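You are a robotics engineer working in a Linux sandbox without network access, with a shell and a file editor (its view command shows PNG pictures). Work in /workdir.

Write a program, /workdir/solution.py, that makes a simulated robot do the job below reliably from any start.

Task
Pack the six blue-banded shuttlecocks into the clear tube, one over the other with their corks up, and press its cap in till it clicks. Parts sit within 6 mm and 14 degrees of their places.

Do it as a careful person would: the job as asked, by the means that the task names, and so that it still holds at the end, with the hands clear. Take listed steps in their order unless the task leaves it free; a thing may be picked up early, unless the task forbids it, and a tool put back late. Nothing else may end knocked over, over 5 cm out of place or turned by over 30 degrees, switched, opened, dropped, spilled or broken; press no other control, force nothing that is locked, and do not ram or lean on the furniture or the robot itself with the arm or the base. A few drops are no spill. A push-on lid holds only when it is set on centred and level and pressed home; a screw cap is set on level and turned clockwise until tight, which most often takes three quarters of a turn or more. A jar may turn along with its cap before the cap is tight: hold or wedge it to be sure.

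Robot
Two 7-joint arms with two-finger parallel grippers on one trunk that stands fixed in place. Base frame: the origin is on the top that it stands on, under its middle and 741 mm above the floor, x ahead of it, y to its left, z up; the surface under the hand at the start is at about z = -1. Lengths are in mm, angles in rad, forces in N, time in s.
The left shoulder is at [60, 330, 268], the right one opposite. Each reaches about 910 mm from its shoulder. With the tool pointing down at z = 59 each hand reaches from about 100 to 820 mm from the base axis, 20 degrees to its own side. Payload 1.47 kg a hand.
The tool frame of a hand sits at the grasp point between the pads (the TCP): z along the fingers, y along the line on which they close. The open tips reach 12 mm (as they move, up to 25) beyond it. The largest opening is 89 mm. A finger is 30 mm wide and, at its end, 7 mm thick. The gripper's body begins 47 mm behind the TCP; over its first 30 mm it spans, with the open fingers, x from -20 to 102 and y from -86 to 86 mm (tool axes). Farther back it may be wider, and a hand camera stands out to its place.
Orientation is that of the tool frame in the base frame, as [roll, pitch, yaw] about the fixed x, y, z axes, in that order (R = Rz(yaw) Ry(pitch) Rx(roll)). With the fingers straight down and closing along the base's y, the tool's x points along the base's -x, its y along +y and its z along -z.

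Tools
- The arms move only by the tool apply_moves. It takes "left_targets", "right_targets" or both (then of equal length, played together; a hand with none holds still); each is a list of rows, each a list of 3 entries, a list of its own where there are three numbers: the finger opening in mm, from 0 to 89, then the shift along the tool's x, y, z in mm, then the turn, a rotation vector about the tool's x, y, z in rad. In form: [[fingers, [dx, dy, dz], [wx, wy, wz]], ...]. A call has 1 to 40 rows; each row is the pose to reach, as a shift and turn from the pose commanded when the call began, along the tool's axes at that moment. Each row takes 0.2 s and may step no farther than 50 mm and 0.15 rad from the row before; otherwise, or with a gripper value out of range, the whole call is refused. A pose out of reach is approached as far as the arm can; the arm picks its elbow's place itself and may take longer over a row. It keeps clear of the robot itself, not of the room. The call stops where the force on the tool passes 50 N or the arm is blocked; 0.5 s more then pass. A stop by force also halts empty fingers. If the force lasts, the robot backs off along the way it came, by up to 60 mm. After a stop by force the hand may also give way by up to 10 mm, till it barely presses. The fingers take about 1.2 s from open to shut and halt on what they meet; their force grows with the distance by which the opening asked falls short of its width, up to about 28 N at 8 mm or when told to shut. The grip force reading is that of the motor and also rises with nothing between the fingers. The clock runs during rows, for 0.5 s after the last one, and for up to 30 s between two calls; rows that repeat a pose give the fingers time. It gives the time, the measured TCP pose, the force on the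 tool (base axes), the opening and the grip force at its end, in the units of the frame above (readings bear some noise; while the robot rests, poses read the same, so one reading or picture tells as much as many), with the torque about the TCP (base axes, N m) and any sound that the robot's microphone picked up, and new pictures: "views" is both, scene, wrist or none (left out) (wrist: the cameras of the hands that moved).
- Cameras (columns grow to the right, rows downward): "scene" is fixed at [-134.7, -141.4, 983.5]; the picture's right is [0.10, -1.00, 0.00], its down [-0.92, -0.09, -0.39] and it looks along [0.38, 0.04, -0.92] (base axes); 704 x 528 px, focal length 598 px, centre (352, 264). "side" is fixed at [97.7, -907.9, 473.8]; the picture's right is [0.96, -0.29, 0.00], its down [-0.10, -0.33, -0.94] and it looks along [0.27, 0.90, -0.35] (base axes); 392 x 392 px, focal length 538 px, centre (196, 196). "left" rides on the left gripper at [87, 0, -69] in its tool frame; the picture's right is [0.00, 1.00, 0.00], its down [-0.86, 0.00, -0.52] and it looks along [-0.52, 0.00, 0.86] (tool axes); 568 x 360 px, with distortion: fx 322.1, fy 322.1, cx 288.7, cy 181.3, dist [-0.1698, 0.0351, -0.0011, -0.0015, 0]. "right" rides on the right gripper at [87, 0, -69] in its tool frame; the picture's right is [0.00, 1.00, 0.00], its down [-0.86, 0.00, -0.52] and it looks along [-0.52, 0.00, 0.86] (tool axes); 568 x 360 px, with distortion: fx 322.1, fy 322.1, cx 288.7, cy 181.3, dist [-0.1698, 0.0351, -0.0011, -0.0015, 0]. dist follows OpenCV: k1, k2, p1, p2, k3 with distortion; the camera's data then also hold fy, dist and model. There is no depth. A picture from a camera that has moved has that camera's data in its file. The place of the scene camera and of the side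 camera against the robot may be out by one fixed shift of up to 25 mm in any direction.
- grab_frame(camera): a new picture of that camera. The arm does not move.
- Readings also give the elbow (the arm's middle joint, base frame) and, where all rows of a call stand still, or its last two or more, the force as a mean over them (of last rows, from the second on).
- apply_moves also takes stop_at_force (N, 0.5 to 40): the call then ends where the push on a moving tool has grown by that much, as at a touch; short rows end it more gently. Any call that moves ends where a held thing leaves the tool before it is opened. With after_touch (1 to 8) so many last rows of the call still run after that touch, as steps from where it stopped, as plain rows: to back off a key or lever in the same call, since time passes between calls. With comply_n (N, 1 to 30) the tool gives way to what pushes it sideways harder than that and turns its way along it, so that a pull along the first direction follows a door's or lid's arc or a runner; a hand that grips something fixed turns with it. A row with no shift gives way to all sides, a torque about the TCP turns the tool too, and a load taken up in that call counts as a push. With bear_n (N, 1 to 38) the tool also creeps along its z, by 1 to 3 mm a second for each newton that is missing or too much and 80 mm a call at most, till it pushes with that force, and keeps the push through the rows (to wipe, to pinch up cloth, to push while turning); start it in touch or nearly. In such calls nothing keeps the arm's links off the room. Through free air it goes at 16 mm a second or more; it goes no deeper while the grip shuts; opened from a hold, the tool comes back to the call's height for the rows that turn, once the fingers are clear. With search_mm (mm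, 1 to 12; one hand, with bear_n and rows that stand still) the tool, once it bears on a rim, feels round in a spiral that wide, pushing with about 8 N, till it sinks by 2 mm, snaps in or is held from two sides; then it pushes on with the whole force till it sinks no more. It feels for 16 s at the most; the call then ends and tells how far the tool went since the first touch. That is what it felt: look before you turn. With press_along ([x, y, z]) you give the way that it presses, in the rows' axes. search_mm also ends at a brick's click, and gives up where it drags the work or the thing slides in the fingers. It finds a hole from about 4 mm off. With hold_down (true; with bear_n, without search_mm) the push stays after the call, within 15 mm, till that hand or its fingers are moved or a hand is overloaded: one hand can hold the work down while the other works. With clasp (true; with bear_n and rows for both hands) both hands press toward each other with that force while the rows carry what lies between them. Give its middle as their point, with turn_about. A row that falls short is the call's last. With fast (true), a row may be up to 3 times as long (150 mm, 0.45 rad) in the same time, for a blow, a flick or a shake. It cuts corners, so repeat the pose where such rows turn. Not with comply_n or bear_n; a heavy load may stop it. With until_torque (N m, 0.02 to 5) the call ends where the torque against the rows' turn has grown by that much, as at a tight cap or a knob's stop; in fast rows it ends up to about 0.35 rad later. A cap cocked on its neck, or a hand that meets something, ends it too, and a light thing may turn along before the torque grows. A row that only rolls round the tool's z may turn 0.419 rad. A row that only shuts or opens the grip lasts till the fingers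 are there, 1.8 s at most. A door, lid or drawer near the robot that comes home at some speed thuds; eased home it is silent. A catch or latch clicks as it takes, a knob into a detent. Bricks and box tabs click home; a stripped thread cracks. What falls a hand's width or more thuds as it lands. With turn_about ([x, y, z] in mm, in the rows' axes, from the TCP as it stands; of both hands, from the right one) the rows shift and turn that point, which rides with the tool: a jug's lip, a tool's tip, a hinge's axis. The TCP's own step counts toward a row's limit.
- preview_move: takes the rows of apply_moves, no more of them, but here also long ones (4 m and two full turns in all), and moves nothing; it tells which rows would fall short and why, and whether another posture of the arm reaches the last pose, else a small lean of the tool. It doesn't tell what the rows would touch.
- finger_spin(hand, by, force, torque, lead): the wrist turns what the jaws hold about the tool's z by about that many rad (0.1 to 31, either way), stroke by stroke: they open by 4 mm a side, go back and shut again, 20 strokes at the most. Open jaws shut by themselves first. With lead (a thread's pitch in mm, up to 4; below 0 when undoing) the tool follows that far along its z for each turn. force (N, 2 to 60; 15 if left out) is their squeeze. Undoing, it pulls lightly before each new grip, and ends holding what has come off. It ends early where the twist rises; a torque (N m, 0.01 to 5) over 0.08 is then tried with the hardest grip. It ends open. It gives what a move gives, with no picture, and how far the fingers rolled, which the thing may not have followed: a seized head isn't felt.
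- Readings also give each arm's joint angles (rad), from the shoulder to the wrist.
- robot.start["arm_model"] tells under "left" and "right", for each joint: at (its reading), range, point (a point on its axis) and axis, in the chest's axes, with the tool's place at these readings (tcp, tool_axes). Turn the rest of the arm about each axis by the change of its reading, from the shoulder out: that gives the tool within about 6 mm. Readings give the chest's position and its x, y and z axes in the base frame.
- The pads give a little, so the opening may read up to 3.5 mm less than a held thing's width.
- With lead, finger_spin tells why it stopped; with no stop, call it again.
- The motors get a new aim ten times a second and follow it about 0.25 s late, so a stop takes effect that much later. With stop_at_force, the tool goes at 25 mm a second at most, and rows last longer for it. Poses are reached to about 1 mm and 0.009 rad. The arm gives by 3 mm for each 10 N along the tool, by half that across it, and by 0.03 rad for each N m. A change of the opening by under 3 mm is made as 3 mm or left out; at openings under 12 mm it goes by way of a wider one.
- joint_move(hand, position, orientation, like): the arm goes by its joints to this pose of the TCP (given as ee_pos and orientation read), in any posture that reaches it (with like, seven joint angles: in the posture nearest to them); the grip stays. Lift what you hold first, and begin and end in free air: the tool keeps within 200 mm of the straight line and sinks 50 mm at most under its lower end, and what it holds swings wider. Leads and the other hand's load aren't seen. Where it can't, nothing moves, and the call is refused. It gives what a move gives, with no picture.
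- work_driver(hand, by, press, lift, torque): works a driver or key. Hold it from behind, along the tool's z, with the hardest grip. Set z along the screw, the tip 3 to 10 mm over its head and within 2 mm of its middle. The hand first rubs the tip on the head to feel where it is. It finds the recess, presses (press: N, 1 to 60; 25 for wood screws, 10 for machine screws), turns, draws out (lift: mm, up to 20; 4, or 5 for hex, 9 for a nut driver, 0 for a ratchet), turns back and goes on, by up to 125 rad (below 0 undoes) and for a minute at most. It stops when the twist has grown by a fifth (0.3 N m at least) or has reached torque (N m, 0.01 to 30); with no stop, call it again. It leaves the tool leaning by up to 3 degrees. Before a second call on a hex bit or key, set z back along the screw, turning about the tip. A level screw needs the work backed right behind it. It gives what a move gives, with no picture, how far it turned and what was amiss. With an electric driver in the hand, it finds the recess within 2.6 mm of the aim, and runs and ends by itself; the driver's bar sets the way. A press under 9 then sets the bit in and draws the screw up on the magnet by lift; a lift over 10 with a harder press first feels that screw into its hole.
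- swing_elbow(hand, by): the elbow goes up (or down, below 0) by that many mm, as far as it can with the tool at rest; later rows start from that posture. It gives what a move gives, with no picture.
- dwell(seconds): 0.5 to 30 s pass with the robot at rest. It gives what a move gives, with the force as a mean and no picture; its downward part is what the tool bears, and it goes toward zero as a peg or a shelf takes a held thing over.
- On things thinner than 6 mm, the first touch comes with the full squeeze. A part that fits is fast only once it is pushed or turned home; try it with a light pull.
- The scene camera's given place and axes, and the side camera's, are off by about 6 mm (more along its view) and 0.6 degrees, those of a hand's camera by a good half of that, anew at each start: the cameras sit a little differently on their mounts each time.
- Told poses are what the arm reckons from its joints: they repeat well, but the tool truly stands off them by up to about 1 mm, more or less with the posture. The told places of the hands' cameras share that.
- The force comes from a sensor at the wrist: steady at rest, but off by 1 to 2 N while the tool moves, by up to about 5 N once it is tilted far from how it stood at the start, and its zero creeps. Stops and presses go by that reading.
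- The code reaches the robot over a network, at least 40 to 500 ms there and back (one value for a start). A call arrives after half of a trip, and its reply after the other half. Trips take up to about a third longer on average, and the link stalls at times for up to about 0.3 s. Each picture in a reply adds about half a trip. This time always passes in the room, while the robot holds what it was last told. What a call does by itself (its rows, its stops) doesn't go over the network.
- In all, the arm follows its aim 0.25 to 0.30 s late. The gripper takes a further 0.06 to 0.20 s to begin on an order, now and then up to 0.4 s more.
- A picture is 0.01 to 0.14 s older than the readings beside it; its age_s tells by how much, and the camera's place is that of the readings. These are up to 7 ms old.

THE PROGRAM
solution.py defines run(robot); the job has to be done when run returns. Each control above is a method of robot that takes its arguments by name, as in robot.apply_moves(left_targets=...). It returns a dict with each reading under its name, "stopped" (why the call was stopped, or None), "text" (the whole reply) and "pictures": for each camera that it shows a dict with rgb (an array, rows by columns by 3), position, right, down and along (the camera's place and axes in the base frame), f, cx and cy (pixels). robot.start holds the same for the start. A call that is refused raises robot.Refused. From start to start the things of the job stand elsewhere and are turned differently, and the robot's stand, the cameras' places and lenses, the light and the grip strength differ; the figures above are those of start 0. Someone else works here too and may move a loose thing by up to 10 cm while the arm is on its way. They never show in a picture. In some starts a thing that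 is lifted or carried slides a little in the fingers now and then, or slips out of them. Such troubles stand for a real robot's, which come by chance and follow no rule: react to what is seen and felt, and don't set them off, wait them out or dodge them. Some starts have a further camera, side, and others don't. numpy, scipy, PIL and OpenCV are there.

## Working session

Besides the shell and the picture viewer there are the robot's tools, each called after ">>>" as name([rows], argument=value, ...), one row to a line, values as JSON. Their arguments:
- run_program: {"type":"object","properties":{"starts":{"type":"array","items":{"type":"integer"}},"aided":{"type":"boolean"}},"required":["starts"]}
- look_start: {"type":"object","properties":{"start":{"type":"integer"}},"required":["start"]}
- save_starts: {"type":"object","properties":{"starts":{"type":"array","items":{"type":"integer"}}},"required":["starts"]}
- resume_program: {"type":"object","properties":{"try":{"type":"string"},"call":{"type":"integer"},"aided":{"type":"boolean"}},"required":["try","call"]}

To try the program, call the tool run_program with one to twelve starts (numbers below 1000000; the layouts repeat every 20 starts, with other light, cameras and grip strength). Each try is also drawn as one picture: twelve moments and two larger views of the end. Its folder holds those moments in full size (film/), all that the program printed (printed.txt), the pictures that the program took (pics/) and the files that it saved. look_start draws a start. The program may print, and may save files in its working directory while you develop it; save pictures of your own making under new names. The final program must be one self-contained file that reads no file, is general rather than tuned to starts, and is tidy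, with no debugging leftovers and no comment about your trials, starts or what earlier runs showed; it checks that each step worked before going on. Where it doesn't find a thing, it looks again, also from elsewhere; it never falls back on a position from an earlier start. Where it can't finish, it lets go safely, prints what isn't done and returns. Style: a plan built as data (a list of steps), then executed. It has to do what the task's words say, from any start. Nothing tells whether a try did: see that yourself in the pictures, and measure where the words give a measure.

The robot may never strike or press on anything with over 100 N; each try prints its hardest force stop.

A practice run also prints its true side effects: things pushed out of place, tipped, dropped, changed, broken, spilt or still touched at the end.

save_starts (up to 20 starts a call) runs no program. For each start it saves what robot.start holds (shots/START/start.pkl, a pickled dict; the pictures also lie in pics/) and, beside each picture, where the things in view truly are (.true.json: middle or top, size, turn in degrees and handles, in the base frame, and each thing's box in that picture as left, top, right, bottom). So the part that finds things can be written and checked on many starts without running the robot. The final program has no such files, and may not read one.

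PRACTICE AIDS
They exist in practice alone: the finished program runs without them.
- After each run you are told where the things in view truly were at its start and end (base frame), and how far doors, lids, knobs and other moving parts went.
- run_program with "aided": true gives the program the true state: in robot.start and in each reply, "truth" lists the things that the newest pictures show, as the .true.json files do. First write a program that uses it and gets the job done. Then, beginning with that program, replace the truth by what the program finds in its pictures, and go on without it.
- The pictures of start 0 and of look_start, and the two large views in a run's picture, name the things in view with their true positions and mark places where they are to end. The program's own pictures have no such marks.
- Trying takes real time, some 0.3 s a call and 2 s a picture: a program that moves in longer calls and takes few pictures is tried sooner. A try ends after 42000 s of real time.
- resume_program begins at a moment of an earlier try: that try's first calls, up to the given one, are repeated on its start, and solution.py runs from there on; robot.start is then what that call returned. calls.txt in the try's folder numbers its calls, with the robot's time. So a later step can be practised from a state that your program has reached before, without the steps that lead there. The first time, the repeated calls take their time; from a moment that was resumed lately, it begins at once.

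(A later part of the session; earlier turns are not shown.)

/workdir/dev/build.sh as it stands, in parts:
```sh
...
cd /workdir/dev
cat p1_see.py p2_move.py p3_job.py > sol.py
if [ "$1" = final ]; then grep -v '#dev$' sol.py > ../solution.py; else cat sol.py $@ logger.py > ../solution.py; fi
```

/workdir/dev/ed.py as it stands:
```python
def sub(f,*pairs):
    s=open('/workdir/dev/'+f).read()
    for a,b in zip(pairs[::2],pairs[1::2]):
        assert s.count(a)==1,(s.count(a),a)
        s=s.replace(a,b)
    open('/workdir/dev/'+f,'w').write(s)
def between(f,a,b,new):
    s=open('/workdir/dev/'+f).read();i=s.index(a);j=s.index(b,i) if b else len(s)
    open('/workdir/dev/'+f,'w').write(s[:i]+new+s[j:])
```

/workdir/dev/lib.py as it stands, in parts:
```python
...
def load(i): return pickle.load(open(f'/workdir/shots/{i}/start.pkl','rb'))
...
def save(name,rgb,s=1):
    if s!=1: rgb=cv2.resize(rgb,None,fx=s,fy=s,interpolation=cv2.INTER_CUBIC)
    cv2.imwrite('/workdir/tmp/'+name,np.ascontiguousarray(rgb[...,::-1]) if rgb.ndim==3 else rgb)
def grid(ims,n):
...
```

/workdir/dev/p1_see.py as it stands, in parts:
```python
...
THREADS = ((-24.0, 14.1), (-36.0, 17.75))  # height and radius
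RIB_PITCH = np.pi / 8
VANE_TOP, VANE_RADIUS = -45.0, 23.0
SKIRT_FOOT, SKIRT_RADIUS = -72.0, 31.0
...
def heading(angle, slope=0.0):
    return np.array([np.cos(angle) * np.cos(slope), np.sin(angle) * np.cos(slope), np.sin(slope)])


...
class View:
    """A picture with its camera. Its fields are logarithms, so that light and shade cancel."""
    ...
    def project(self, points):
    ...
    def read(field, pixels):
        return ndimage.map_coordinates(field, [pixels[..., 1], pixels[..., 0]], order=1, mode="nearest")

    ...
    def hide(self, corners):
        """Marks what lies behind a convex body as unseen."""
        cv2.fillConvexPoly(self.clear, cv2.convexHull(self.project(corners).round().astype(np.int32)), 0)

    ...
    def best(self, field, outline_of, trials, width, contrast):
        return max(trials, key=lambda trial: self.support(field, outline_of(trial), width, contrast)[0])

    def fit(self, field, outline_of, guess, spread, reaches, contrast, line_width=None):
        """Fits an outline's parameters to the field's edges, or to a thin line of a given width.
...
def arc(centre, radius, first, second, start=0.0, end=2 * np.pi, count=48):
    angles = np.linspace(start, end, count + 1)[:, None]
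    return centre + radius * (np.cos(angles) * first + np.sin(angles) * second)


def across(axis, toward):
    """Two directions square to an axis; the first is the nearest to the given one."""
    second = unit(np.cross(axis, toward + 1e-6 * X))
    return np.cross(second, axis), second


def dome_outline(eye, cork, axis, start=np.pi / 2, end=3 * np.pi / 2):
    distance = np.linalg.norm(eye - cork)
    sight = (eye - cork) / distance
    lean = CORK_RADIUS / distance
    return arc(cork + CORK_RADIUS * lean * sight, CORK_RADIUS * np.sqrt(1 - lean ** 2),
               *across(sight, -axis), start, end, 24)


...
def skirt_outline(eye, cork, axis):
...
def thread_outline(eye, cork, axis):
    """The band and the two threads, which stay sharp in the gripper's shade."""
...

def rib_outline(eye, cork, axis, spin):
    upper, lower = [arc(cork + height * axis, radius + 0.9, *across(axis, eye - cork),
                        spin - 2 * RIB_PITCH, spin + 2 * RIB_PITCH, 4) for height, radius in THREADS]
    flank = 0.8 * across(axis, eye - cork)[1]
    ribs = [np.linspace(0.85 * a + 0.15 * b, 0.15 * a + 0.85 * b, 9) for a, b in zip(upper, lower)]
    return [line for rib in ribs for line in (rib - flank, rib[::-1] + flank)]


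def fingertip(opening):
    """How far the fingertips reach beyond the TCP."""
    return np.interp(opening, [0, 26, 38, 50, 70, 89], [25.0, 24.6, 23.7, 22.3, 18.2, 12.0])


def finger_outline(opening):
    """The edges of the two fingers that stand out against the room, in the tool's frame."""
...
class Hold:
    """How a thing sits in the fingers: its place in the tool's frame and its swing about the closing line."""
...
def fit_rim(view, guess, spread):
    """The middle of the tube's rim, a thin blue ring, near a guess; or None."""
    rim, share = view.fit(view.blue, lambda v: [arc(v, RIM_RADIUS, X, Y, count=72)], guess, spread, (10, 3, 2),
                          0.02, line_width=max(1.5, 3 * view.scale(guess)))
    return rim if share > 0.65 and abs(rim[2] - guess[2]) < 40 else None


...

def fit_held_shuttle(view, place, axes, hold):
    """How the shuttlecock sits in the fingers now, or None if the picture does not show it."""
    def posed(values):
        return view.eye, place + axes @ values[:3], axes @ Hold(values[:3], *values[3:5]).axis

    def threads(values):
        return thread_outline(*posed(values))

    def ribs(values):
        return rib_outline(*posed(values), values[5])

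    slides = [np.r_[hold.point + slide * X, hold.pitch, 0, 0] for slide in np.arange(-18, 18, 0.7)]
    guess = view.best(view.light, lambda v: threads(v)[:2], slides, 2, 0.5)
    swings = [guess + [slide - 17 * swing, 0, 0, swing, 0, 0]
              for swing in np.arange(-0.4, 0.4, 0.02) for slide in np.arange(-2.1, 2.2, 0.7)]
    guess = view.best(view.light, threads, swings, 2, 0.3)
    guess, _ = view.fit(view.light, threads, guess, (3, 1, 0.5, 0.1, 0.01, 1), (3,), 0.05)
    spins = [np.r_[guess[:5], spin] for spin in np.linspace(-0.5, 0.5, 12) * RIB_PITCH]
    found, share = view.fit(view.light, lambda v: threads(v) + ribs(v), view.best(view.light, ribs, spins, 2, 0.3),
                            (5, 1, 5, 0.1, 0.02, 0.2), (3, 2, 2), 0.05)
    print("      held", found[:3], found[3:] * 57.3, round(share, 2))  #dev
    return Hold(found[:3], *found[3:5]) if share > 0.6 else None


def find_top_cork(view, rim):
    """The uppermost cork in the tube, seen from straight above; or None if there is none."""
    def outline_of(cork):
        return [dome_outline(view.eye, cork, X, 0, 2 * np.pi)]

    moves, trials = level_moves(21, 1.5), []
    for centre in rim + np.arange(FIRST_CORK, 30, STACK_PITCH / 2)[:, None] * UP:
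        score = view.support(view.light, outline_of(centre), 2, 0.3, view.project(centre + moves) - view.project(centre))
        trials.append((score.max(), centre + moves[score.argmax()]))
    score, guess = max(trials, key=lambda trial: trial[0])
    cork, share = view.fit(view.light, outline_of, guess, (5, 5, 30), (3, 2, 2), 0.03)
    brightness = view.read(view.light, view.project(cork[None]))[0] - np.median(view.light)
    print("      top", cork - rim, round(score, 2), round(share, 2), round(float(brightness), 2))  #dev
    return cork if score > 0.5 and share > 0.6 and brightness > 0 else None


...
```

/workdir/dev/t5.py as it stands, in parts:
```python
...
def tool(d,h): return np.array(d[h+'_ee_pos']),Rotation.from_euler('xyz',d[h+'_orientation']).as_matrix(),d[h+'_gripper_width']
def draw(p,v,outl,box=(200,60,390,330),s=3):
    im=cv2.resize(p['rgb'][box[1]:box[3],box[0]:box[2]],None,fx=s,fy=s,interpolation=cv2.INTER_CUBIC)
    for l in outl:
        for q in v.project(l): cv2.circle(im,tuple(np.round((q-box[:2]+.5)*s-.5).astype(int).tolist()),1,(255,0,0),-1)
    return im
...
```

```bash
cd /workdir/dev; awk '/== pack shuttlecock 2/,/== pack shuttlecock 4/' ../runs/011_start0/full.txt | cut -c1-190 | sed 's/ q \[[^]]*\]//' | head -80
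```

```text
== pack shuttlecock 2
   # 40 71.9 use/park r [332.3, -516.3, 418.1] f-0.60 t0.00 F [0.1, 0.1, 0.1] w 45.2 
      chose left [ 188.  -132.    82.2] [4.97, 0.0] 111 of 99 gap 42 roll 0.0
   # 42 79.3 pick_shuttle/hover_at_best l [187.9, -132.2, 131.8] f-1.31 t0.00 F [-0.3, 0.1, 0.1] w 44.8 
   # 43 pic 13 pack/pick_shuttle ['left']
      mount [ 1.1  2.9 -2. ]
      fit [ 197.6 -132.3   70.1] [ 9.6 -0.3 -0. ] [0.0, 0.68, 0.37]
   # 44 81.3 pick_shuttle/take l [198.1, -132.4, 94.1] f-1.31 t-0.00 F [0.2, 0.2, 0.0] w 44.8 
   # 45 83.3 pick_shuttle/take l [197.4, -132.5, 82.4] f-1.30 t0.00 F [0.1, -0.2, 0.1] w 44.8 
   # 46 85.5 take/grip l [197.4, -132.6, 82.5] f-1.30 t0.00 F [-0.1, 0.0, 0.4] w 26.4 
   # 47 89.3 pack/insert l [361.5, -138.0, 339.7] f-1.00 t0.00 F [-0.1, 0.2, -0.1] w 26.4 
   # 48 pic 14 pack/insert ['left']
      held [2.8 0.4 8.8] [-0.3  0.7 -5.2] 0.86
      rim off [-1.2  1.1 -0.2]
   # 49 90.7 pack/insert l [359.2, -133.8, 327.0] f-1.00 t0.00 F [-0.1, 0.1, -0.1] w 26.4 
   # 50 91.7 pack/insert l [359.4, -134.2, 320.5] f-1.00 t0.01 F [0.0, -0.1, 0.0] w 26.4 
   # 51 92.8 pack/insert l [359.4, -134.9, 315.6] f-1.00 t0.01 F [0.2, 0.1, -0.2] w 26.4 ['TOUCH']
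   # 52 94.2 pack/insert l [358.5, -134.7, 336.7] f-1.00 t0.01 F [-0.1, 0.2, -0.1] w 26.4 
   # 53 pic 15 pack/insert ['left']
      held [ 3.5 -0.1  9.2] [-3.9  0.2 -6. ] 0.8
      rim off [-0.7  0.9 -0.2]
   # 54 95.6 pack/insert l [358.8, -134.7, 326.7] f-1.00 t0.07 F [-0.2, 0.1, 0.1] w 26.4 
   # 55 96.6 pack/insert l [358.5, -133.6, 320.8] f-1.00 t0.07 F [-0.2, 0.0, 0.1] w 26.4 
   # 56 102.0 pack/insert l [357.8, -134.5, 212.2] f-1.00 t0.07 F [0.3, -0.6, 1.0] w 26.4 ['TOUCH']
   # 57 107.8 insert/grip l [358.3, -134.4, 213.5] f-1.00 t0.07 F [1.3, -0.2, 2.5] w 28.0 ['heard: thud']
   # 58 109.4 pack/insert l [357.8, -133.7, 289.8] f-1.00 t0.07 F [0.0, -0.1, -0.3] w 34.0 
   # 59 110.8 inspect_tube/look_into_tube l [329.7, -89.3, 296.8] f-1.00 t0.35 F [0.0, -0.1, -0.1] w 45.2 
   # 60 pic 16 inspect_tube/look_into_tube ['left']
      mount [ 1.2  3.2 -2. ]
      cap [ 360.3 -137.9  228. ] [-0.7  0.6 -7.2] 0.0 1.0 -0.1
      top [  -0.1   -1.1 -106.3] 1.0 1.0 0.25
   # 61 pic 17 pack/insert ['side']
== pack shuttlecock 3
      chose left [ 206.  -234.    82.2] [4.97, 0.0] 113 of 66 gap 48 roll 0.0
   # 63 115.2 pick_shuttle/hover_at_best l [206.5, -234.4, 132.4] f-1.31 t-0.00 F [0.0, 0.0, 0.1] w 45.2 
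   # 64 pic 18 pack/pick_shuttle ['left']
      fit [ 208.4 -235.    70.3] [ 2.4 -1.   0.2] [0.0, 0.63, 0.35]
   # 65 117.0 pick_shuttle/take l [208.6, -234.5, 93.7] f-1.31 t-0.00 F [-0.2, 0.1, 0.0] w 45.2 
   # 66 118.9 pick_shuttle/take l [207.6, -234.7, 82.3] f-1.31 t-0.00 F [0.0, 0.2, 0.0] w 45.2 
   # 67 120.3 take/grip l [207.8, -235.0, 82.3] f-1.31 t-0.00 F [0.1, -0.1, 0.0] w 26.0 
   # 68 124.1 pack/insert l [361.0, -138.4, 340.5] f-1.00 t0.00 F [0.0, 0.2, 0.1] w 26.0 
   # 69 pic 19 pack/insert ['left']
      held [3.7 0.1 8.1] [-0.5 -0.  -3.8] 0.8
      rim off [-0.9  0.8 -0.2]
   # 70 125.5 pack/insert l [358.3, -134.6, 325.6] f-1.00 t0.01 F [0.0, 0.0, 0.2] w 26.0 
   # 71 126.5 pack/insert l [358.2, -134.5, 320.3] f-1.00 t0.01 F [-0.1, 0.1, 0.1] w 26.0 
   # 72 127.7 pack/insert l [358.0, -135.2, 315.0] f-1.00 t0.01 F [0.0, 0.0, 0.0] w 26.0 ['TOUCH']
   # 73 129.1 pack/insert l [358.0, -134.0, 335.8] f-1.00 t0.01 F [-0.3, 0.2, -0.3] w 26.0 
   # 74 pic 20 pack/insert ['left']
      held [3.2 0.2 8.9] [-3.2 -0.4 -5.1] 0.77
      rim off [-0.9  0.9 -0.2]
   # 75 130.4 pack/insert l [357.6, -134.9, 327.5] f-1.00 t0.06 F [-0.1, 0.1, -0.1] w 26.0 
   # 76 131.4 pack/insert l [357.9, -135.2, 319.6] f-1.00 t0.05 F [0.0, 0.1, 0.3] w 26.0 
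   # 77 132.7 pack/insert l [357.7, -135.8, 314.6] f-1.00 t0.05 F [0.0, 0.0, 0.0] w 26.0 ['TOUCH']
   # 78 134.1 pack/insert l [357.7, -134.9, 336.8] f-1.00 t0.05 F [-0.1, 0.1, -0.1] w 26.0 
   # 79 pic 21 pack/insert ['left']
      held [3.1 0.6 9.1] [-5.6  0.3 -3.4] 0.81
      rim off [-0.9  0.7 -0.1]
   # 80 135.4 pack/insert l [358.9, -134.0, 327.3] f-1.00 t0.10 F [0.1, 0.0, -0.1] w 26.0 
   # 81 136.4 pack/insert l [358.9, -134.0, 321.2] f-1.00 t0.10 F [-0.3, 0.4, 0.1] w 26.0 
   # 82 137.6 pack/insert l [358.8, -134.1, 314.3] f-1.00 t0.10 F [-0.2, 0.2, 0.1] w 26.0 ['TOUCH']
   # 83 139.0 pack/insert l [358.6, -134.0, 336.6] f-1.00 t0.09 F [-0.2, 0.1, -0.3] w 26.0 
   # 84 pic 22 pack/insert ['left']
      held [ 3.5  0.3 10.3] [-7.5 -0.4 -4.2] 0.83
      rim off [-0.5  0.2  0. ]
   # 85 140.4 pack/insert l [358.0, -134.2, 327.7] f-1.00 t0.14 F [-0.1, 0.2, 0.3] w 26.0 
   # 86 141.4 pack/insert l [357.3, -134.7, 322.3] f-1.01 t0.13 F [-0.2, 0.0, 0.0] w 26.0 
   # 87 142.7 pack/insert l [358.0, -135.1, 314.2] f-1.01 t0.13 F [0.0, 0.3, -0.2] w 26.0 ['TOUCH']
   # 88 144.1 pack/insert l [357.9, -134.8, 338.1] f-1.01 t0.13 F [0.0, 0.1, -0.2] w 26.0 
pack shuttlecock 3: the skirt catches on the rim
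   # 89 147.7 carry_out/free_hand l [207.4, -235.1, 131.8] f-1.31 t0.00 F [-0.1, 0.0, 0.0] w 26.0 
   # 90 149.0 free_hand/let_go_at l [207.3, -235.1, 94.6] f-1.31 t0.00 F [-0.2, 0.1, -0.2] w 26.0 
   # 91 150.9 free_hand/let_go_at l [208.4, -234.8, 86.5] f-1.31 t0.00 F [-0.2, 0.2, 0.4] w 26.0 ['TOUCH']
   # 92 152.3 let_go_at/grip l [208.4, -234.8, 86.5] f-1.31 t0.00 F [0.0, 0.0, 0.3] w 44.8 
   # 93 153.9 free_hand/let_go_at l [208.4, -235.1, 136.6] f-1.31 t0.00 F [-0.1, 0.2, 0.0] w 44.8 
   # 94 155.9 carry_out/free_hand l [218.9, -226.5, 344.3] f-1.31 t0.00 F [-0.2, 0.0, -0.2] w 44.8 
   # 95 160.7 survey/look_from_above l [384.5, 213.9, 440.7] f-0.00 t0.20 F [-0.2, 0.1, 0.1] w 44.8 
   # 96 pic 23 survey/look_from_above ['left']
   # 97 164.2 use/park l [331.5, 516.2, 417.9] f0.60 t0.00 F [0.0, 0.0, 0.2] w 44.8 
   # 98 166.8 survey/look_from_above r [384.6, -375.2, 440.0] f-0.00 t0.20 F [0.0, -0.2, 0.3] w 45.2 
```

```bash
cd /workdir/dev; cat > t9.py <<'E'
from t5 import *
L=pickle.load(open('../runs/011_start0/log.pkl','rb'));ims=[]
MM={'left':np.array([1.2,3.2,-2.]),'right':np.array([-1.,-3,4.8])}
for i in (19,39):
    tag,d=L[i];h=list(d['pictures'])[0];p=d['pictures'][h];t,R,w=tool(d,h);v=View(p,R@MM[h])
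    ims.append(draw(p,v,[]))
    for hold in (Hold(np.array([0,0,12.]),0.),fit_held_shuttle(v,t,R,Hold(np.array([0,0,12.]),0.))):
        c=t+R@hold.point;a=R@hold.axis
        ims.append(draw(p,v,[l[::2] for l in thread_outline(v.eye,c,a)+skirt_outline(v.eye,c,a)+[dome_outline(v.eye,c,a)]+[t+l@R.T for l in finger_outline(w)]]))
lib.save('a.png',lib.grid(ims,3),1)
E
python t9.py
```

```text
      held [3.66 0.04 8.15] [-0.45 -0.03 -3.77] 0.79
      held [ 1.79 -0.18 10.41] [ 0.31 -0.14 -5.6 ] 0.9
```

View /workdir/tmp/a.png

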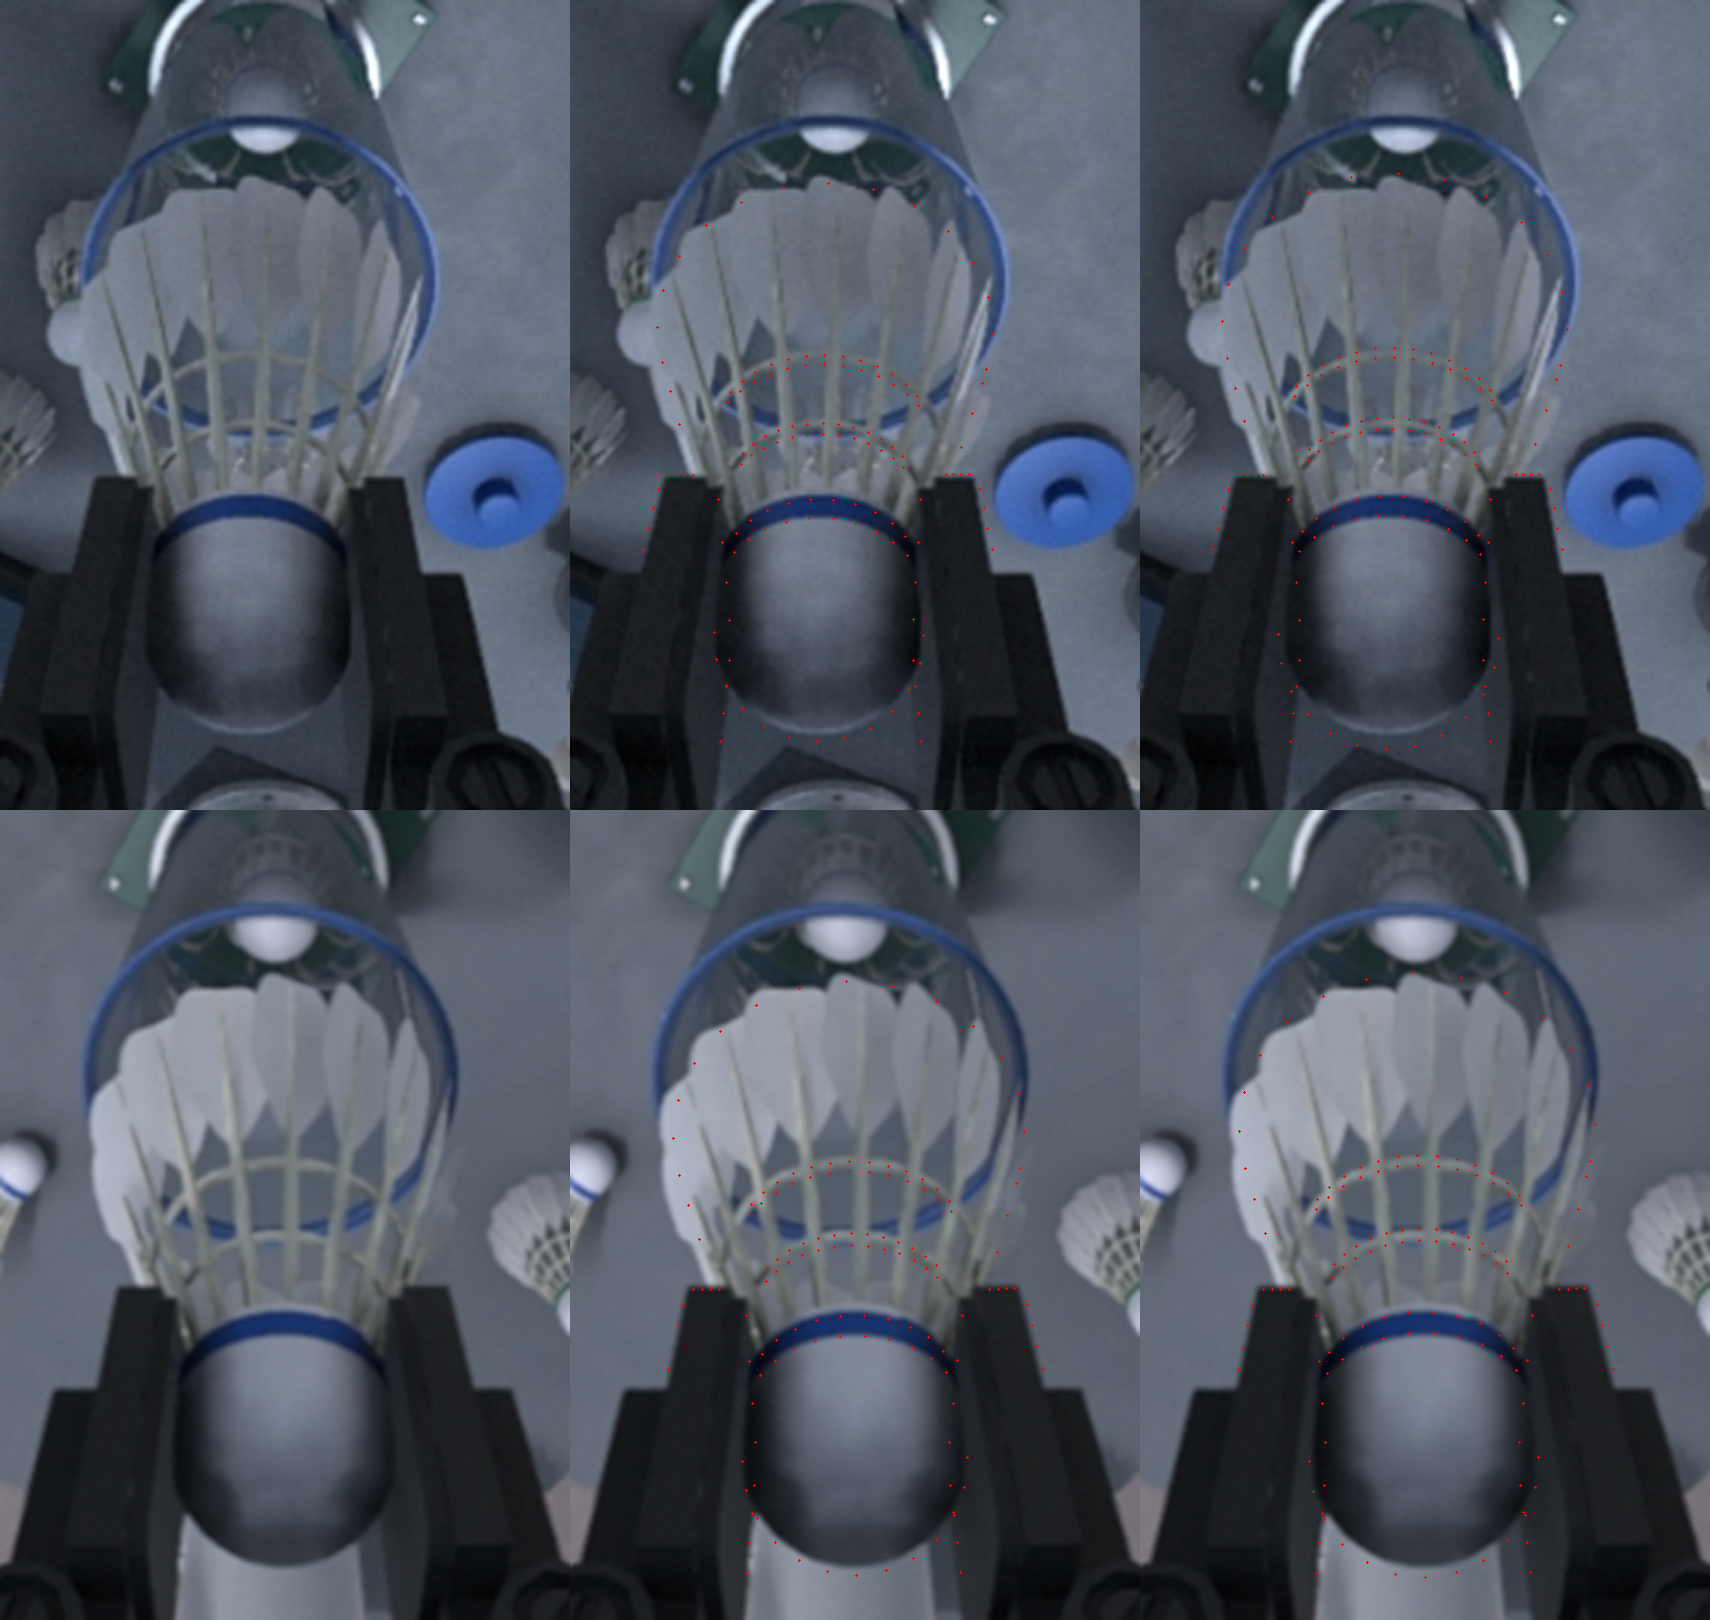

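```bash
cd /workdir/dev; grep -n 'pic\|  top' ../runs/011_start0/full.txt | grep -B1 -A1 '  top' | cut -c1-100 | grep -v '^--' | head -40; cat > t10.py <<'E'
from t5 import *
L=pickle.load(open('../runs/011_start0/log.pkl','rb'));a=[];b=[]
for i,(tag,d) in enumerate(L):
    if list(d['pictures'])==['side']:
        p=d['pictures']['side'];u=View(p).project(np.array([361,-138,120.])).astype(int)
        a.append(cv2.resize(p['rgb'][u[1]-90:u[1]+90,u[0]-50:u[0]+50],None,fx=3,fy=3,interpolation=cv2.INTER_CUBIC))
        p=list(L[i-1][1]['pictures'].values())[0];u=View(p).project(np.array([361,-138,233.])).astype(int)
        b.append(cv2.resize(p['rgb'][u[1]-90:u[1]+90,u[0]-90:u[0]+90],(300,300),interpolation=cv2.INTER_CUBIC))
lib.save('a.png',np.vstack([np.hstack(a),np.hstack(b)]))
E
python t10.py
```

```text
19:   # 13 pic 6 inspect_tube/look_into_tube ['right']
21:      top [-1.6  1.  22.2] 0.77 0.88 -0.57
33:   # 15 35.4 pick_shuttle/hover_at_best r [417.5, -241.2, 129.1] f-0.26 t-0.25 F [0.2, 0.0, 0.1] 
63:   # 38 pic 11 inspect_tube/look_into_tube ['right']
65:      top [  -1.     0.6 -125.3] 0.99 1.0 0.5
66:   # 39 pic 12 pack/insert ['side']
94:   # 60 pic 16 inspect_tube/look_into_tube ['left']
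97:      top [  -0.1   -1.1 -106.3] 1.0 1.0 0.25
98:   # 61 pic 17 pack/insert ['side']
152:   # 104 pic 27 inspect_tube/look_into_tube ['right']
154:      top [   0.9   -2.8 -109.1] 1.0 1.0 0.59
164:   # 106 181.2 pick_shuttle/hover_at_best r [203.8, -200.1, 130.6] f1.04 t-0.25 F [0.0, -0.2, 0.
213:   # 144 pic 37 inspect_tube/look_into_tube ['right']
215:      top [  -1.2   -1.8 -106.2] 0.99 1.0 0.62
224:   # 146 243.6 pick_shuttle/hover_at_best r [248.9, 31.3, 132.0] f1.04 t0.00 F [-0.2, -0.1, 0.3]
240:   # 159 pic 40 inspect_tube/look_into_tube ['right']
242:      top [   7.6    1.5 -104.8] 0.89 1.0 0.68
243:   # 160 pic 41 pack/insert ['side']
276:   # 185 pic 46 inspect_tube/look_into_tube ['right']
278:      top [ -4.9   3.1 -65. ] 0.76 0.88 0.73
279:   # 186 pic 47 pack/insert ['side']
298:   # 201 pic 50 inspect_tube/look_into_tube ['right']
300:      top [ -5.4   1.9 -55.4] 0.81 1.0 0.74
301:   # 202 pic 51 pack/insert ['side']
```

View /workdir/tmp/a.png

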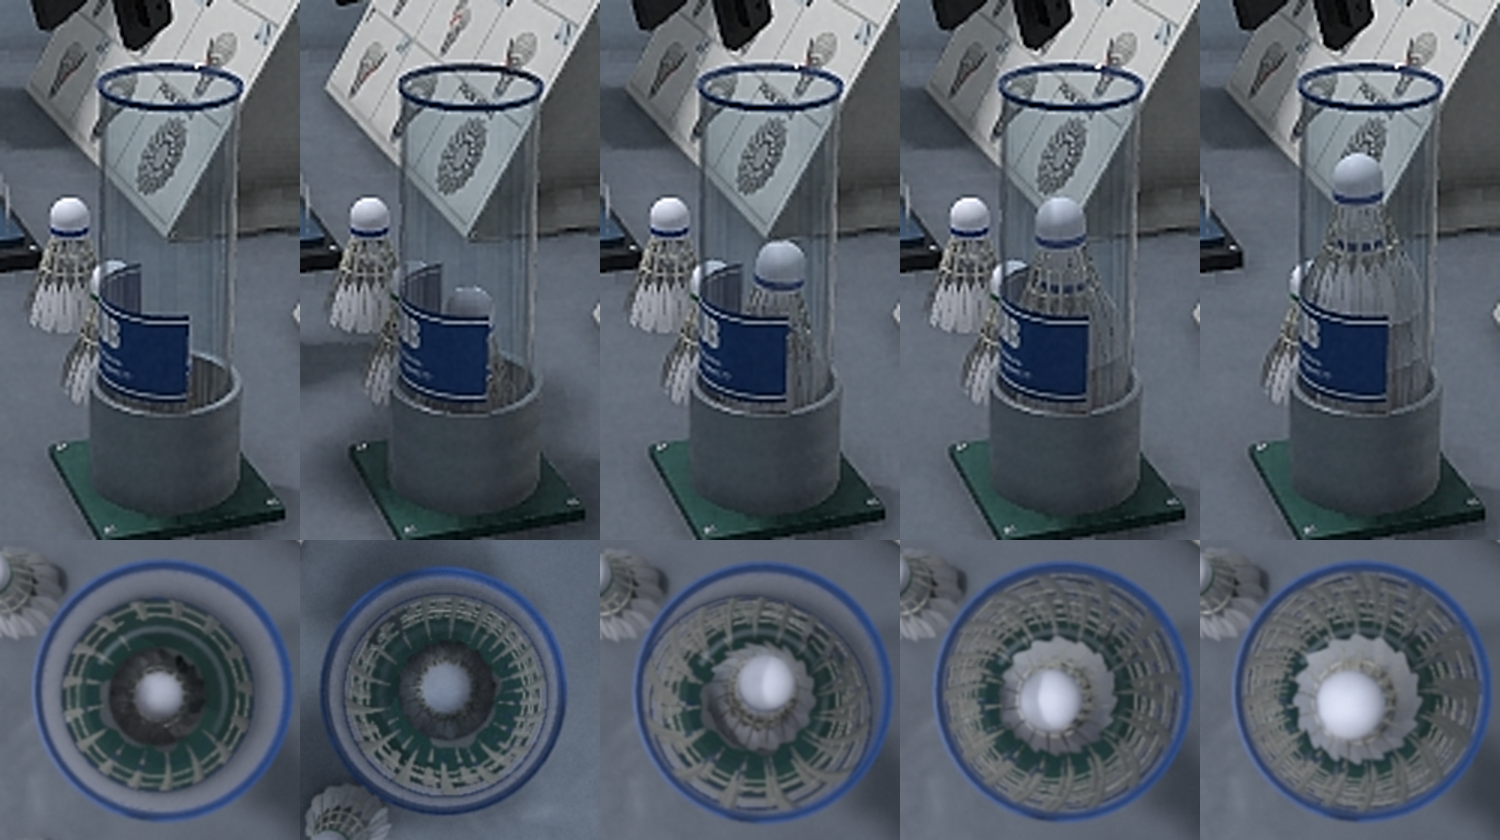

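```bash
cd /workdir/dev; python - <<'E'
from ed import *
between('p1_see.py','def fit_held_shuttle','def find_top_cork','''def fit_held_shuttle(view, place, axes, hold):
    """How the shuttlecock sits in the fingers after any slide along its axis or swing; or None."""
    def hold_of(values):
        slide, swing, aside, skew = values
        axis = Hold(hold.point, hold.pitch + swing, skew).axis
        return Hold(hold.point + (PINCH - slide) * hold.axis - PINCH * axis + aside * Y, hold.pitch + swing, skew)

    def threads(values):
        moved = hold_of(values)
        return thread_outline(view.eye, place + axes @ moved.point, axes @ moved.axis)

    slides = [np.r_[slide, 0, 0, 0] for slide in np.arange(-15, 20, 0.7)]
    guess = view.best(view.light, lambda v: threads(v)[:2], slides, 2, 0.5)
    swings = [guess + [slide + 10 * swing, swing, 0, 0]
              for swing in np.arange(-0.4, 0.4, 0.02) for slide in np.arange(-2.1, 2.2, 0.7)]
    guess = view.best(view.light, threads, swings, 2, 0.3)
    found, share = view.fit(view.light, threads, guess, (5, 0.1, 1, 0.02), (3, 2, 2), 0.05)
    print("      held", found * [1, 57.3, 1, 57.3], round(share, 2))  #dev
    return hold_of(found) if share > 0.55 else None


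''')
between('p1_see.py','def rib_outline','def fingertip','')
sub('p1_see.py','RIB_PITCH = np.pi / 8\n','PINCH = -6.0\n')
E
cat > t11.py <<'E'
from t5 import *
import re,sys,io,contextlib
def hidef(v,t,R,w):
    inner, tip = w / 2 - 1, fingertip(w) + 2
    finger = np.array([(x, inner + y, z) for x in (-17, 16) for y, z in ((0, tip), (10, tip), (0, -45), (32, -45))])
    for side in (1, -1): v.hide(t + (finger * [1, side, 1]) @ R.T)
def ax(f,t): return np.column_stack([heading(f,t),heading(f-np.pi/2),heading(f,t-np.pi/2)])
vec=lambda s:np.array([float(x) for x in re.findall(r'-?\d+\.?\d*',s)])
ims=[]
for st in (0,1,2,4):
    L=pickle.load(open(f'../runs/011_start{st}/log.pkl','rb'));lines=open(f'../runs/011_start{st}/full.txt').read().split('\n')
    MM={'left':[],'right':[]};print('START',st)
    for n,l in enumerate(lines):
        m=re.search(r"pic (\d+) (\S+) \['(\w+)",l)
        if m: i,tag,h=int(m[1]),m[2],m[3]
        if l.startswith('      mount ['): MM[h].append(vec(l))
        if l.startswith('      rim ['): rim=vec(l)[:3]
        if l.startswith('      fit ['): cork=vec(l)[:3]
        pm=re.search(r'\] f(\S+) t(\S+) F',l)
        if 'take/grip' in l:
            P=vec(l[l.index('['):])[:3];A=ax(float(pm[1]),float(pm[2]));hold0=Hold((cork-P)@A*[1,0,1],-float(pm[2]));print(' grasp',hold0)
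        if l.startswith('      held ['):
            d=L[i][1];p=d['pictures'][h];t,R,w=tool(d,h);v=View(p,R@np.median(MM[h],0));hidef(v,t,R,w)
            o=io.StringIO()
            with contextlib.redirect_stdout(o): hold=fit_held_shuttle(v,t,R,hold0)
            if hold is None: print(o.getvalue());continue
            foot=hold.point+SKIRT_FOOT*hold.axis
            v.hide(t+np.vstack([arc(foot,34,*across(hold.axis,X)),hold.point])@R.T);r=fit_rim(v,rim,(5,5,.3))
            try:
                k=lines[n+4];pm=re.search(r'\] f(\S+) t(\S+) F',lines[n+3]);P=vec(lines[n+3][lines[n+3].index('['):])[:3];A=ax(float(pm[1]),float(pm[2]))
                off=(P+A@foot-r)@ax(float(pm[1]),0)
                print('  ',i,h,o.getvalue().strip(),'off',off[:2].round(1),'CAUGHT' if vec(k[k.index('['):])[2]>rim[2]+50 else 'in')
            except Exception as e: print('  ',i,o.getvalue().strip(),'?')
E
python t11.py
```

```text
START 0
 grasp Hold(point=array([-0.09,  0.  , 11.89]), pitch=0.25, skew=0.0)
   8 right held [ 0.63  2.   -0.23 -0.09] 0.74 off [-0.2  0.6] CAUGHT
   9 right held [ 0.43 -0.98 -0.4  -0.21] 0.7 off [-0.9 -0.1] CAUGHT
   10 right held [ 0.52 -4.3  -0.36  0.01] 0.83 off [ 0.5 -0.3] in
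 grasp Hold(point=array([-0.24, -0.  , 12.4 ]), pitch=-0.0, skew=0.0)
   14 left held [0.35 1.7  0.36 0.97] 0.8 off [-0.3  0. ] CAUGHT
   15 left held [ 1.16 -1.93 -0.09  0.26] 0.75 off [-0.9 -0.5] in
 grasp Hold(point=array([ 0.15, -0.  , 12.  ]), pitch=0.0, skew=0.0)
   19 left held [ 0.79  1.9  -0.06  0.39] 0.73 off [-0.5  0.2] CAUGHT
   20 left held [ 0.5  -1.47  0.07 -0.12] 0.7 off [-0.6  0.5] CAUGHT
   21 left held [ 0.21 -4.31  0.49  0.43] 0.77 off [-0.3 -0.1] CAUGHT
   22 left held [ 1.53 -6.19  0.13 -0.06] 0.79 off [-0.7  0.8] CAUGHT
 grasp Hold(point=array([ 0.06,  0.  , 12.19]), pitch=0.26, skew=0.0)
   29 right held [ 0.75  1.85 -0.12  0.02] 0.77 off [0.1 0.8] CAUGHT
   30 right held [ 0.28 -1.2  -0.13 -0.07] 0.73 off [ 0.2 -0.1] CAUGHT
   31 right held [ 0.84 -4.24 -0.23  0.09] 0.8 off [ 0.2 -0.6] CAUGHT
   32 right held [ 0.24 -8.43  0.07  0.64] 0.8 off [ 0.4 -0.4] CAUGHT
 grasp Hold(point=array([ 0.15,  0.  , 12.4 ]), pitch=-0.0, skew=0.0)
   39 right held [ 0.23  1.48 -0.16  0.07] 0.83 off [-0.1  0.6] in
 grasp Hold(point=array([ 0.3, -0. , 11.9]), pitch=0.0, skew=0.0)
   43 right held [ 0.99  1.99 -0.01  0.24] 0.85 off [-0.1  1.3] CAUGHT
   44 right held [ 1.16 -0.4  -0.15  0.8 ] 0.83 off [-0.6  0.6] CAUGHT
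   45 right held [ 0.65 -3.85 -0.02  1.16] 0.85 off [-1.5  1. ] in
 grasp Hold(point=array([-0.09,  0.  , 12.4 ]), pitch=-0.0, skew=0.0)
   49 right held [0.69 1.69 0.   0.38] 0.82 off [-0.5  0.6] in
 grasp Hold(point=array([263.57,  -0.  , -33.2 ]), pitch=-0.0, skew=0.0)
START 1
 grasp Hold(point=array([ 0.29, -0.  , 12.  ]), pitch=0.25, skew=0.0)
   8 right held [ 0.12  2.37  0.04 -0.19] 0.69 off [-0.3  0.4] in
 grasp Hold(point=array([-0.,  0., 12.]), pitch=0.45, skew=0.0)
   12 right held [-0.16  3.7  -0.38 -0.59] 0.64 off [ 0.8 -0.1] in
START 2
 grasp Hold(point=array([-0.03,  0.  , 12.1 ]), pitch=-0.0, skew=0.0)
   8 right held [0.14 1.63 0.32 0.47] 0.81 off [0.9 0.7] CAUGHT
   9 right held [ 1.47 -0.24 -0.04 -0.34] 0.72 off [-0.6 -0.8] CAUGHT
   10 right held [ 1.6  -2.82 -0.16 -0.54] 0.8 off [-0.9  0.7] CAUGHT
   11 right held [ 1.21 -6.19 -0.18 -0.08] 0.78 off [-1.5  0.8] CAUGHT
 grasp Hold(point=array([-0.9, -0. , 12.3]), pitch=-0.0, skew=0.0)
   18 right held [0.96 2.09 0.45 0.92] 0.72 off [-1.1  1.1] in
 grasp Hold(point=array([-0.57,  0.  , 12.3 ]), pitch=0.0, skew=0.0)
   22 right held [1.41 2.34 0.05 0.44] 0.8 off [-1.6  1.1] CAUGHT
   23 right held [1.18 0.69 0.   0.87] 0.74 off [0.5 0.5] in
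 grasp Hold(point=array([-0.18, -0.  , 12.53]), pitch=0.25, skew=0.0)
   27 right held [0.61 1.19 0.06 0.71] 0.73 off [0.1 0.4] CAUGHT
   28 right held [ 0.92 -1.16  0.08  0.14] 0.71 off [0.6 0.5] in
 grasp Hold(point=array([-0.5,  0. , 12.2]), pitch=-0.0, skew=0.0)
   32 right held [1.21 1.7  0.39 0.6 ] 0.85 off [0.5 0.6] CAUGHT
   33 right held [ 2.13 -1.31 -0.3   0.23] 0.86 off [-0.8 -0.1] in
START 4
 grasp Hold(point=array([ 0.07, -0.  , 12.57]), pitch=0.25, skew=0.0)
   8 right held [ 0.35  2.52 -0.08  0.05] 0.77 off [-0.5  0.5] CAUGHT
   9 right held [ 0.47  0.58 -0.27  0.02] 0.73 off [ 0.1 -0.1] in
 grasp Hold(point=array([-0.11, -0.  , 12.2 ]), pitch=-0.0, skew=0.0)
   13 right held [-0.    1.89 -0.4   0.37] 0.83 off [ 0.6 -0.3] in
```

```bash
cd /workdir/dev; cat > t12.py <<'E'
from t5 import *
import re,sys,io,contextlib
exec(open('t11.py').read().split('ims=[]')[0])
data=[]
for st in (0,1,2,4):
    L=pickle.load(open(f'../runs/011_start{st}/log.pkl','rb'));lines=open(f'../runs/011_start{st}/full.txt').read().split('\n')
    MM={'left':[],'right':[]}
    for n,l in enumerate(lines):
        m=re.search(r"pic (\d+) (\S+) \['(\w+)",l)
        if m: i,tag,h=int(m[1]),m[2],m[3]
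        if l.startswith('      mount ['): MM[h].append(vec(l))
        if l.startswith('      fit ['): cork=vec(l)[:3]
        pm=re.search(r'\] f(\S+) t(\S+) F',l)
        if 'take/grip' in l:
            P=vec(l[l.index('['):])[:3];A=ax(float(pm[1]),float(pm[2]));hold0=Hold((cork-P)@A*[1,0,1],-float(pm[2]));first=True
        if l.startswith('      held [') and first:
            first=False
            d=L[i][1];p=d['pictures'][h];t,R,w=tool(d,h);v=View(p,R@np.median(MM[h],0));hidef(v,t,R,w)
            def ol(x):
                M.THREADS=((x[3],x[4]),(x[5],x[6]));M.BAND_FOOT=x[7]
                return thread_outline(v.eye,t+R@(hold0.point-x[0]*hold0.axis+x[1]*Y),R@Hold(0,hold0.pitch,x[2]).axis)
            x,sh=v.fit(v.light,ol,[.5,0,0,-24,14.7,-36,18.8,-10.6],(3,1,.02,5,5,5,5,2),(4,3,2,2),.05)
            data.append(x);print(st,i,h,round(hold0.pitch,2),x,round(sh,2))
print(np.median(data,0),np.std(data,0))
E
python t12.py; cat e3.py | head -40
```

```text
0 8 right 0.25 [  0.17  -0.24  -0.   -26.92  11.98 -35.5   18.96 -10.84] 0.81
0 14 left -0.0 [ -0.13   0.33   0.02 -22.32  15.85 -35.42  18.72 -10.98] 0.79
0 19 left 0.0 [  0.3   -0.01   0.01 -22.12  16.1  -34.45  19.29 -10.94] 0.76
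0 29 right 0.26 [  0.34  -0.1    0.   -26.73  12.09 -35.53  18.91 -10.8 ] 0.81
0 39 right -0.0 [ -0.08  -0.2   -0.   -21.7   16.09 -35.14  18.73 -10.74] 0.85
0 43 right 0.0 [  0.65  -0.07   0.01 -21.79  16.04 -36.67  18.2  -10.7 ] 0.86
0 49 right -0.0 [  0.34  -0.11   0.   -22.06  15.92 -35.9   18.46 -10.74] 0.84
1 8 right 0.25 [ -0.51   0.03  -0.   -22.97  16.2  -36.19  18.49 -11.05] 0.76
1 12 right 0.45 [ -1.01  -0.21  -0.01 -25.1   13.43 -36.82  18.4  -11.07] 0.7
2 8 right -0.0 [ -0.07   0.22   0.01 -21.28  16.3  -35.21  18.76 -10.52] 0.8
2 18 right -0.0 [  0.7    0.28   0.01 -18.9   17.98 -34.64  19.21 -10.5 ] 0.74
2 22 right 0.0 [  1.04  -0.04   0.01 -22.27  15.96 -35.19  18.95 -10.56] 0.83
2 27 right 0.25 [  0.37  -0.19   0.01 -22.69  16.32 -35.19  18.85 -10.6 ] 0.77
2 32 right -0.0 [  0.94   0.25   0.   -22.09  15.83 -36.03  18.38 -10.53] 0.86
4 8 right 0.25 [ -0.36  -0.11   0.   -24.53  14.64 -36.12  18.71 -11.12] 0.83
4 13 right -0.0 [ -0.54  -0.5   -0.   -21.67  16.5  -35.77  18.7  -11.09] 0.83
[  0.23  -0.08   0.   -22.19  16.   -35.52  18.72 -10.77] [0.55 0.21 0.01 2.   1.57 0.64 0.29 0.21]
def run(robot):
    b=Bot(robot);h='right'
    T=[360.9,-138.1]
    p,R=b.cmd[h]
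    b.go(h,[p[0],p[1],300],g=36)
    b.go(h,T+[290],down(-.8),hold=2,views='wrist',tag='out');b.grab('side')
    b.go(h,T+[226],step=10,stop_at_force=3,views='wrist',tag='in');b.grab('side')
    b.go(h,None,g=22,views='wrist',tag='shut')
    b.go(h,None,g=32,views='wrist',tag='open')
    b.go(h,T+[290],hold=2,views='wrist',tag='out');b.grab('side')
    b.go(h,T+[290],down(-.8-1.57),g=38,hold=2,views='wrist',tag='out')
    b.go(h,T+[226],step=10,stop_at_force=3,views='wrist',tag='in');b.grab('side')
    b.go(h,None,g=22,views='wrist',tag='shut');b.grab('side')
    b.go(h,None,g=32,views='wrist',tag='open')
    b.go(h,T+[290],hold=2,views='wrist',tag='out');b.grab('side')
    b.up(robot.dwell(seconds=20))
    b.go(h,T+[290],hold=2,views='wrist',tag='out');b.grab('side')
    C=[131.4,-9.57]
    b.go(h,C+[300],down(-2.2),g=45)
    b.go(h,C+[100],hold=2,views='wrist',tag='caphover')
    b.go(h,C+[25],step=5,stop_at_force=3,views='wrist',tag='captouch')
    b.go(h,b.cmd[h][0]+[0,0,3.5],views='wrist',tag='caplow')
    b.go(h,None,g=0,views='wrist',tag='capshut')
    b.go(h,C+[300],views='wrist',tag='caplift')
    b.go(h,T+[290],hold=2,views='wrist',tag='capover');b.grab('side')
    b.go(h,T+[250],step=2,stop_at_force=3,views='wrist',tag='capon');b.grab('side')
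    for f in(8,15,22,30,38):
        b.go(h,None,hold=6,bear_n=f,views='wrist',tag='press')
    b.go(h,None,g=40,views='wrist',tag='open')
    b.go(h,T+[310],hold=2,views='wrist',tag='done');b.grab('side')
    b.dump()
```

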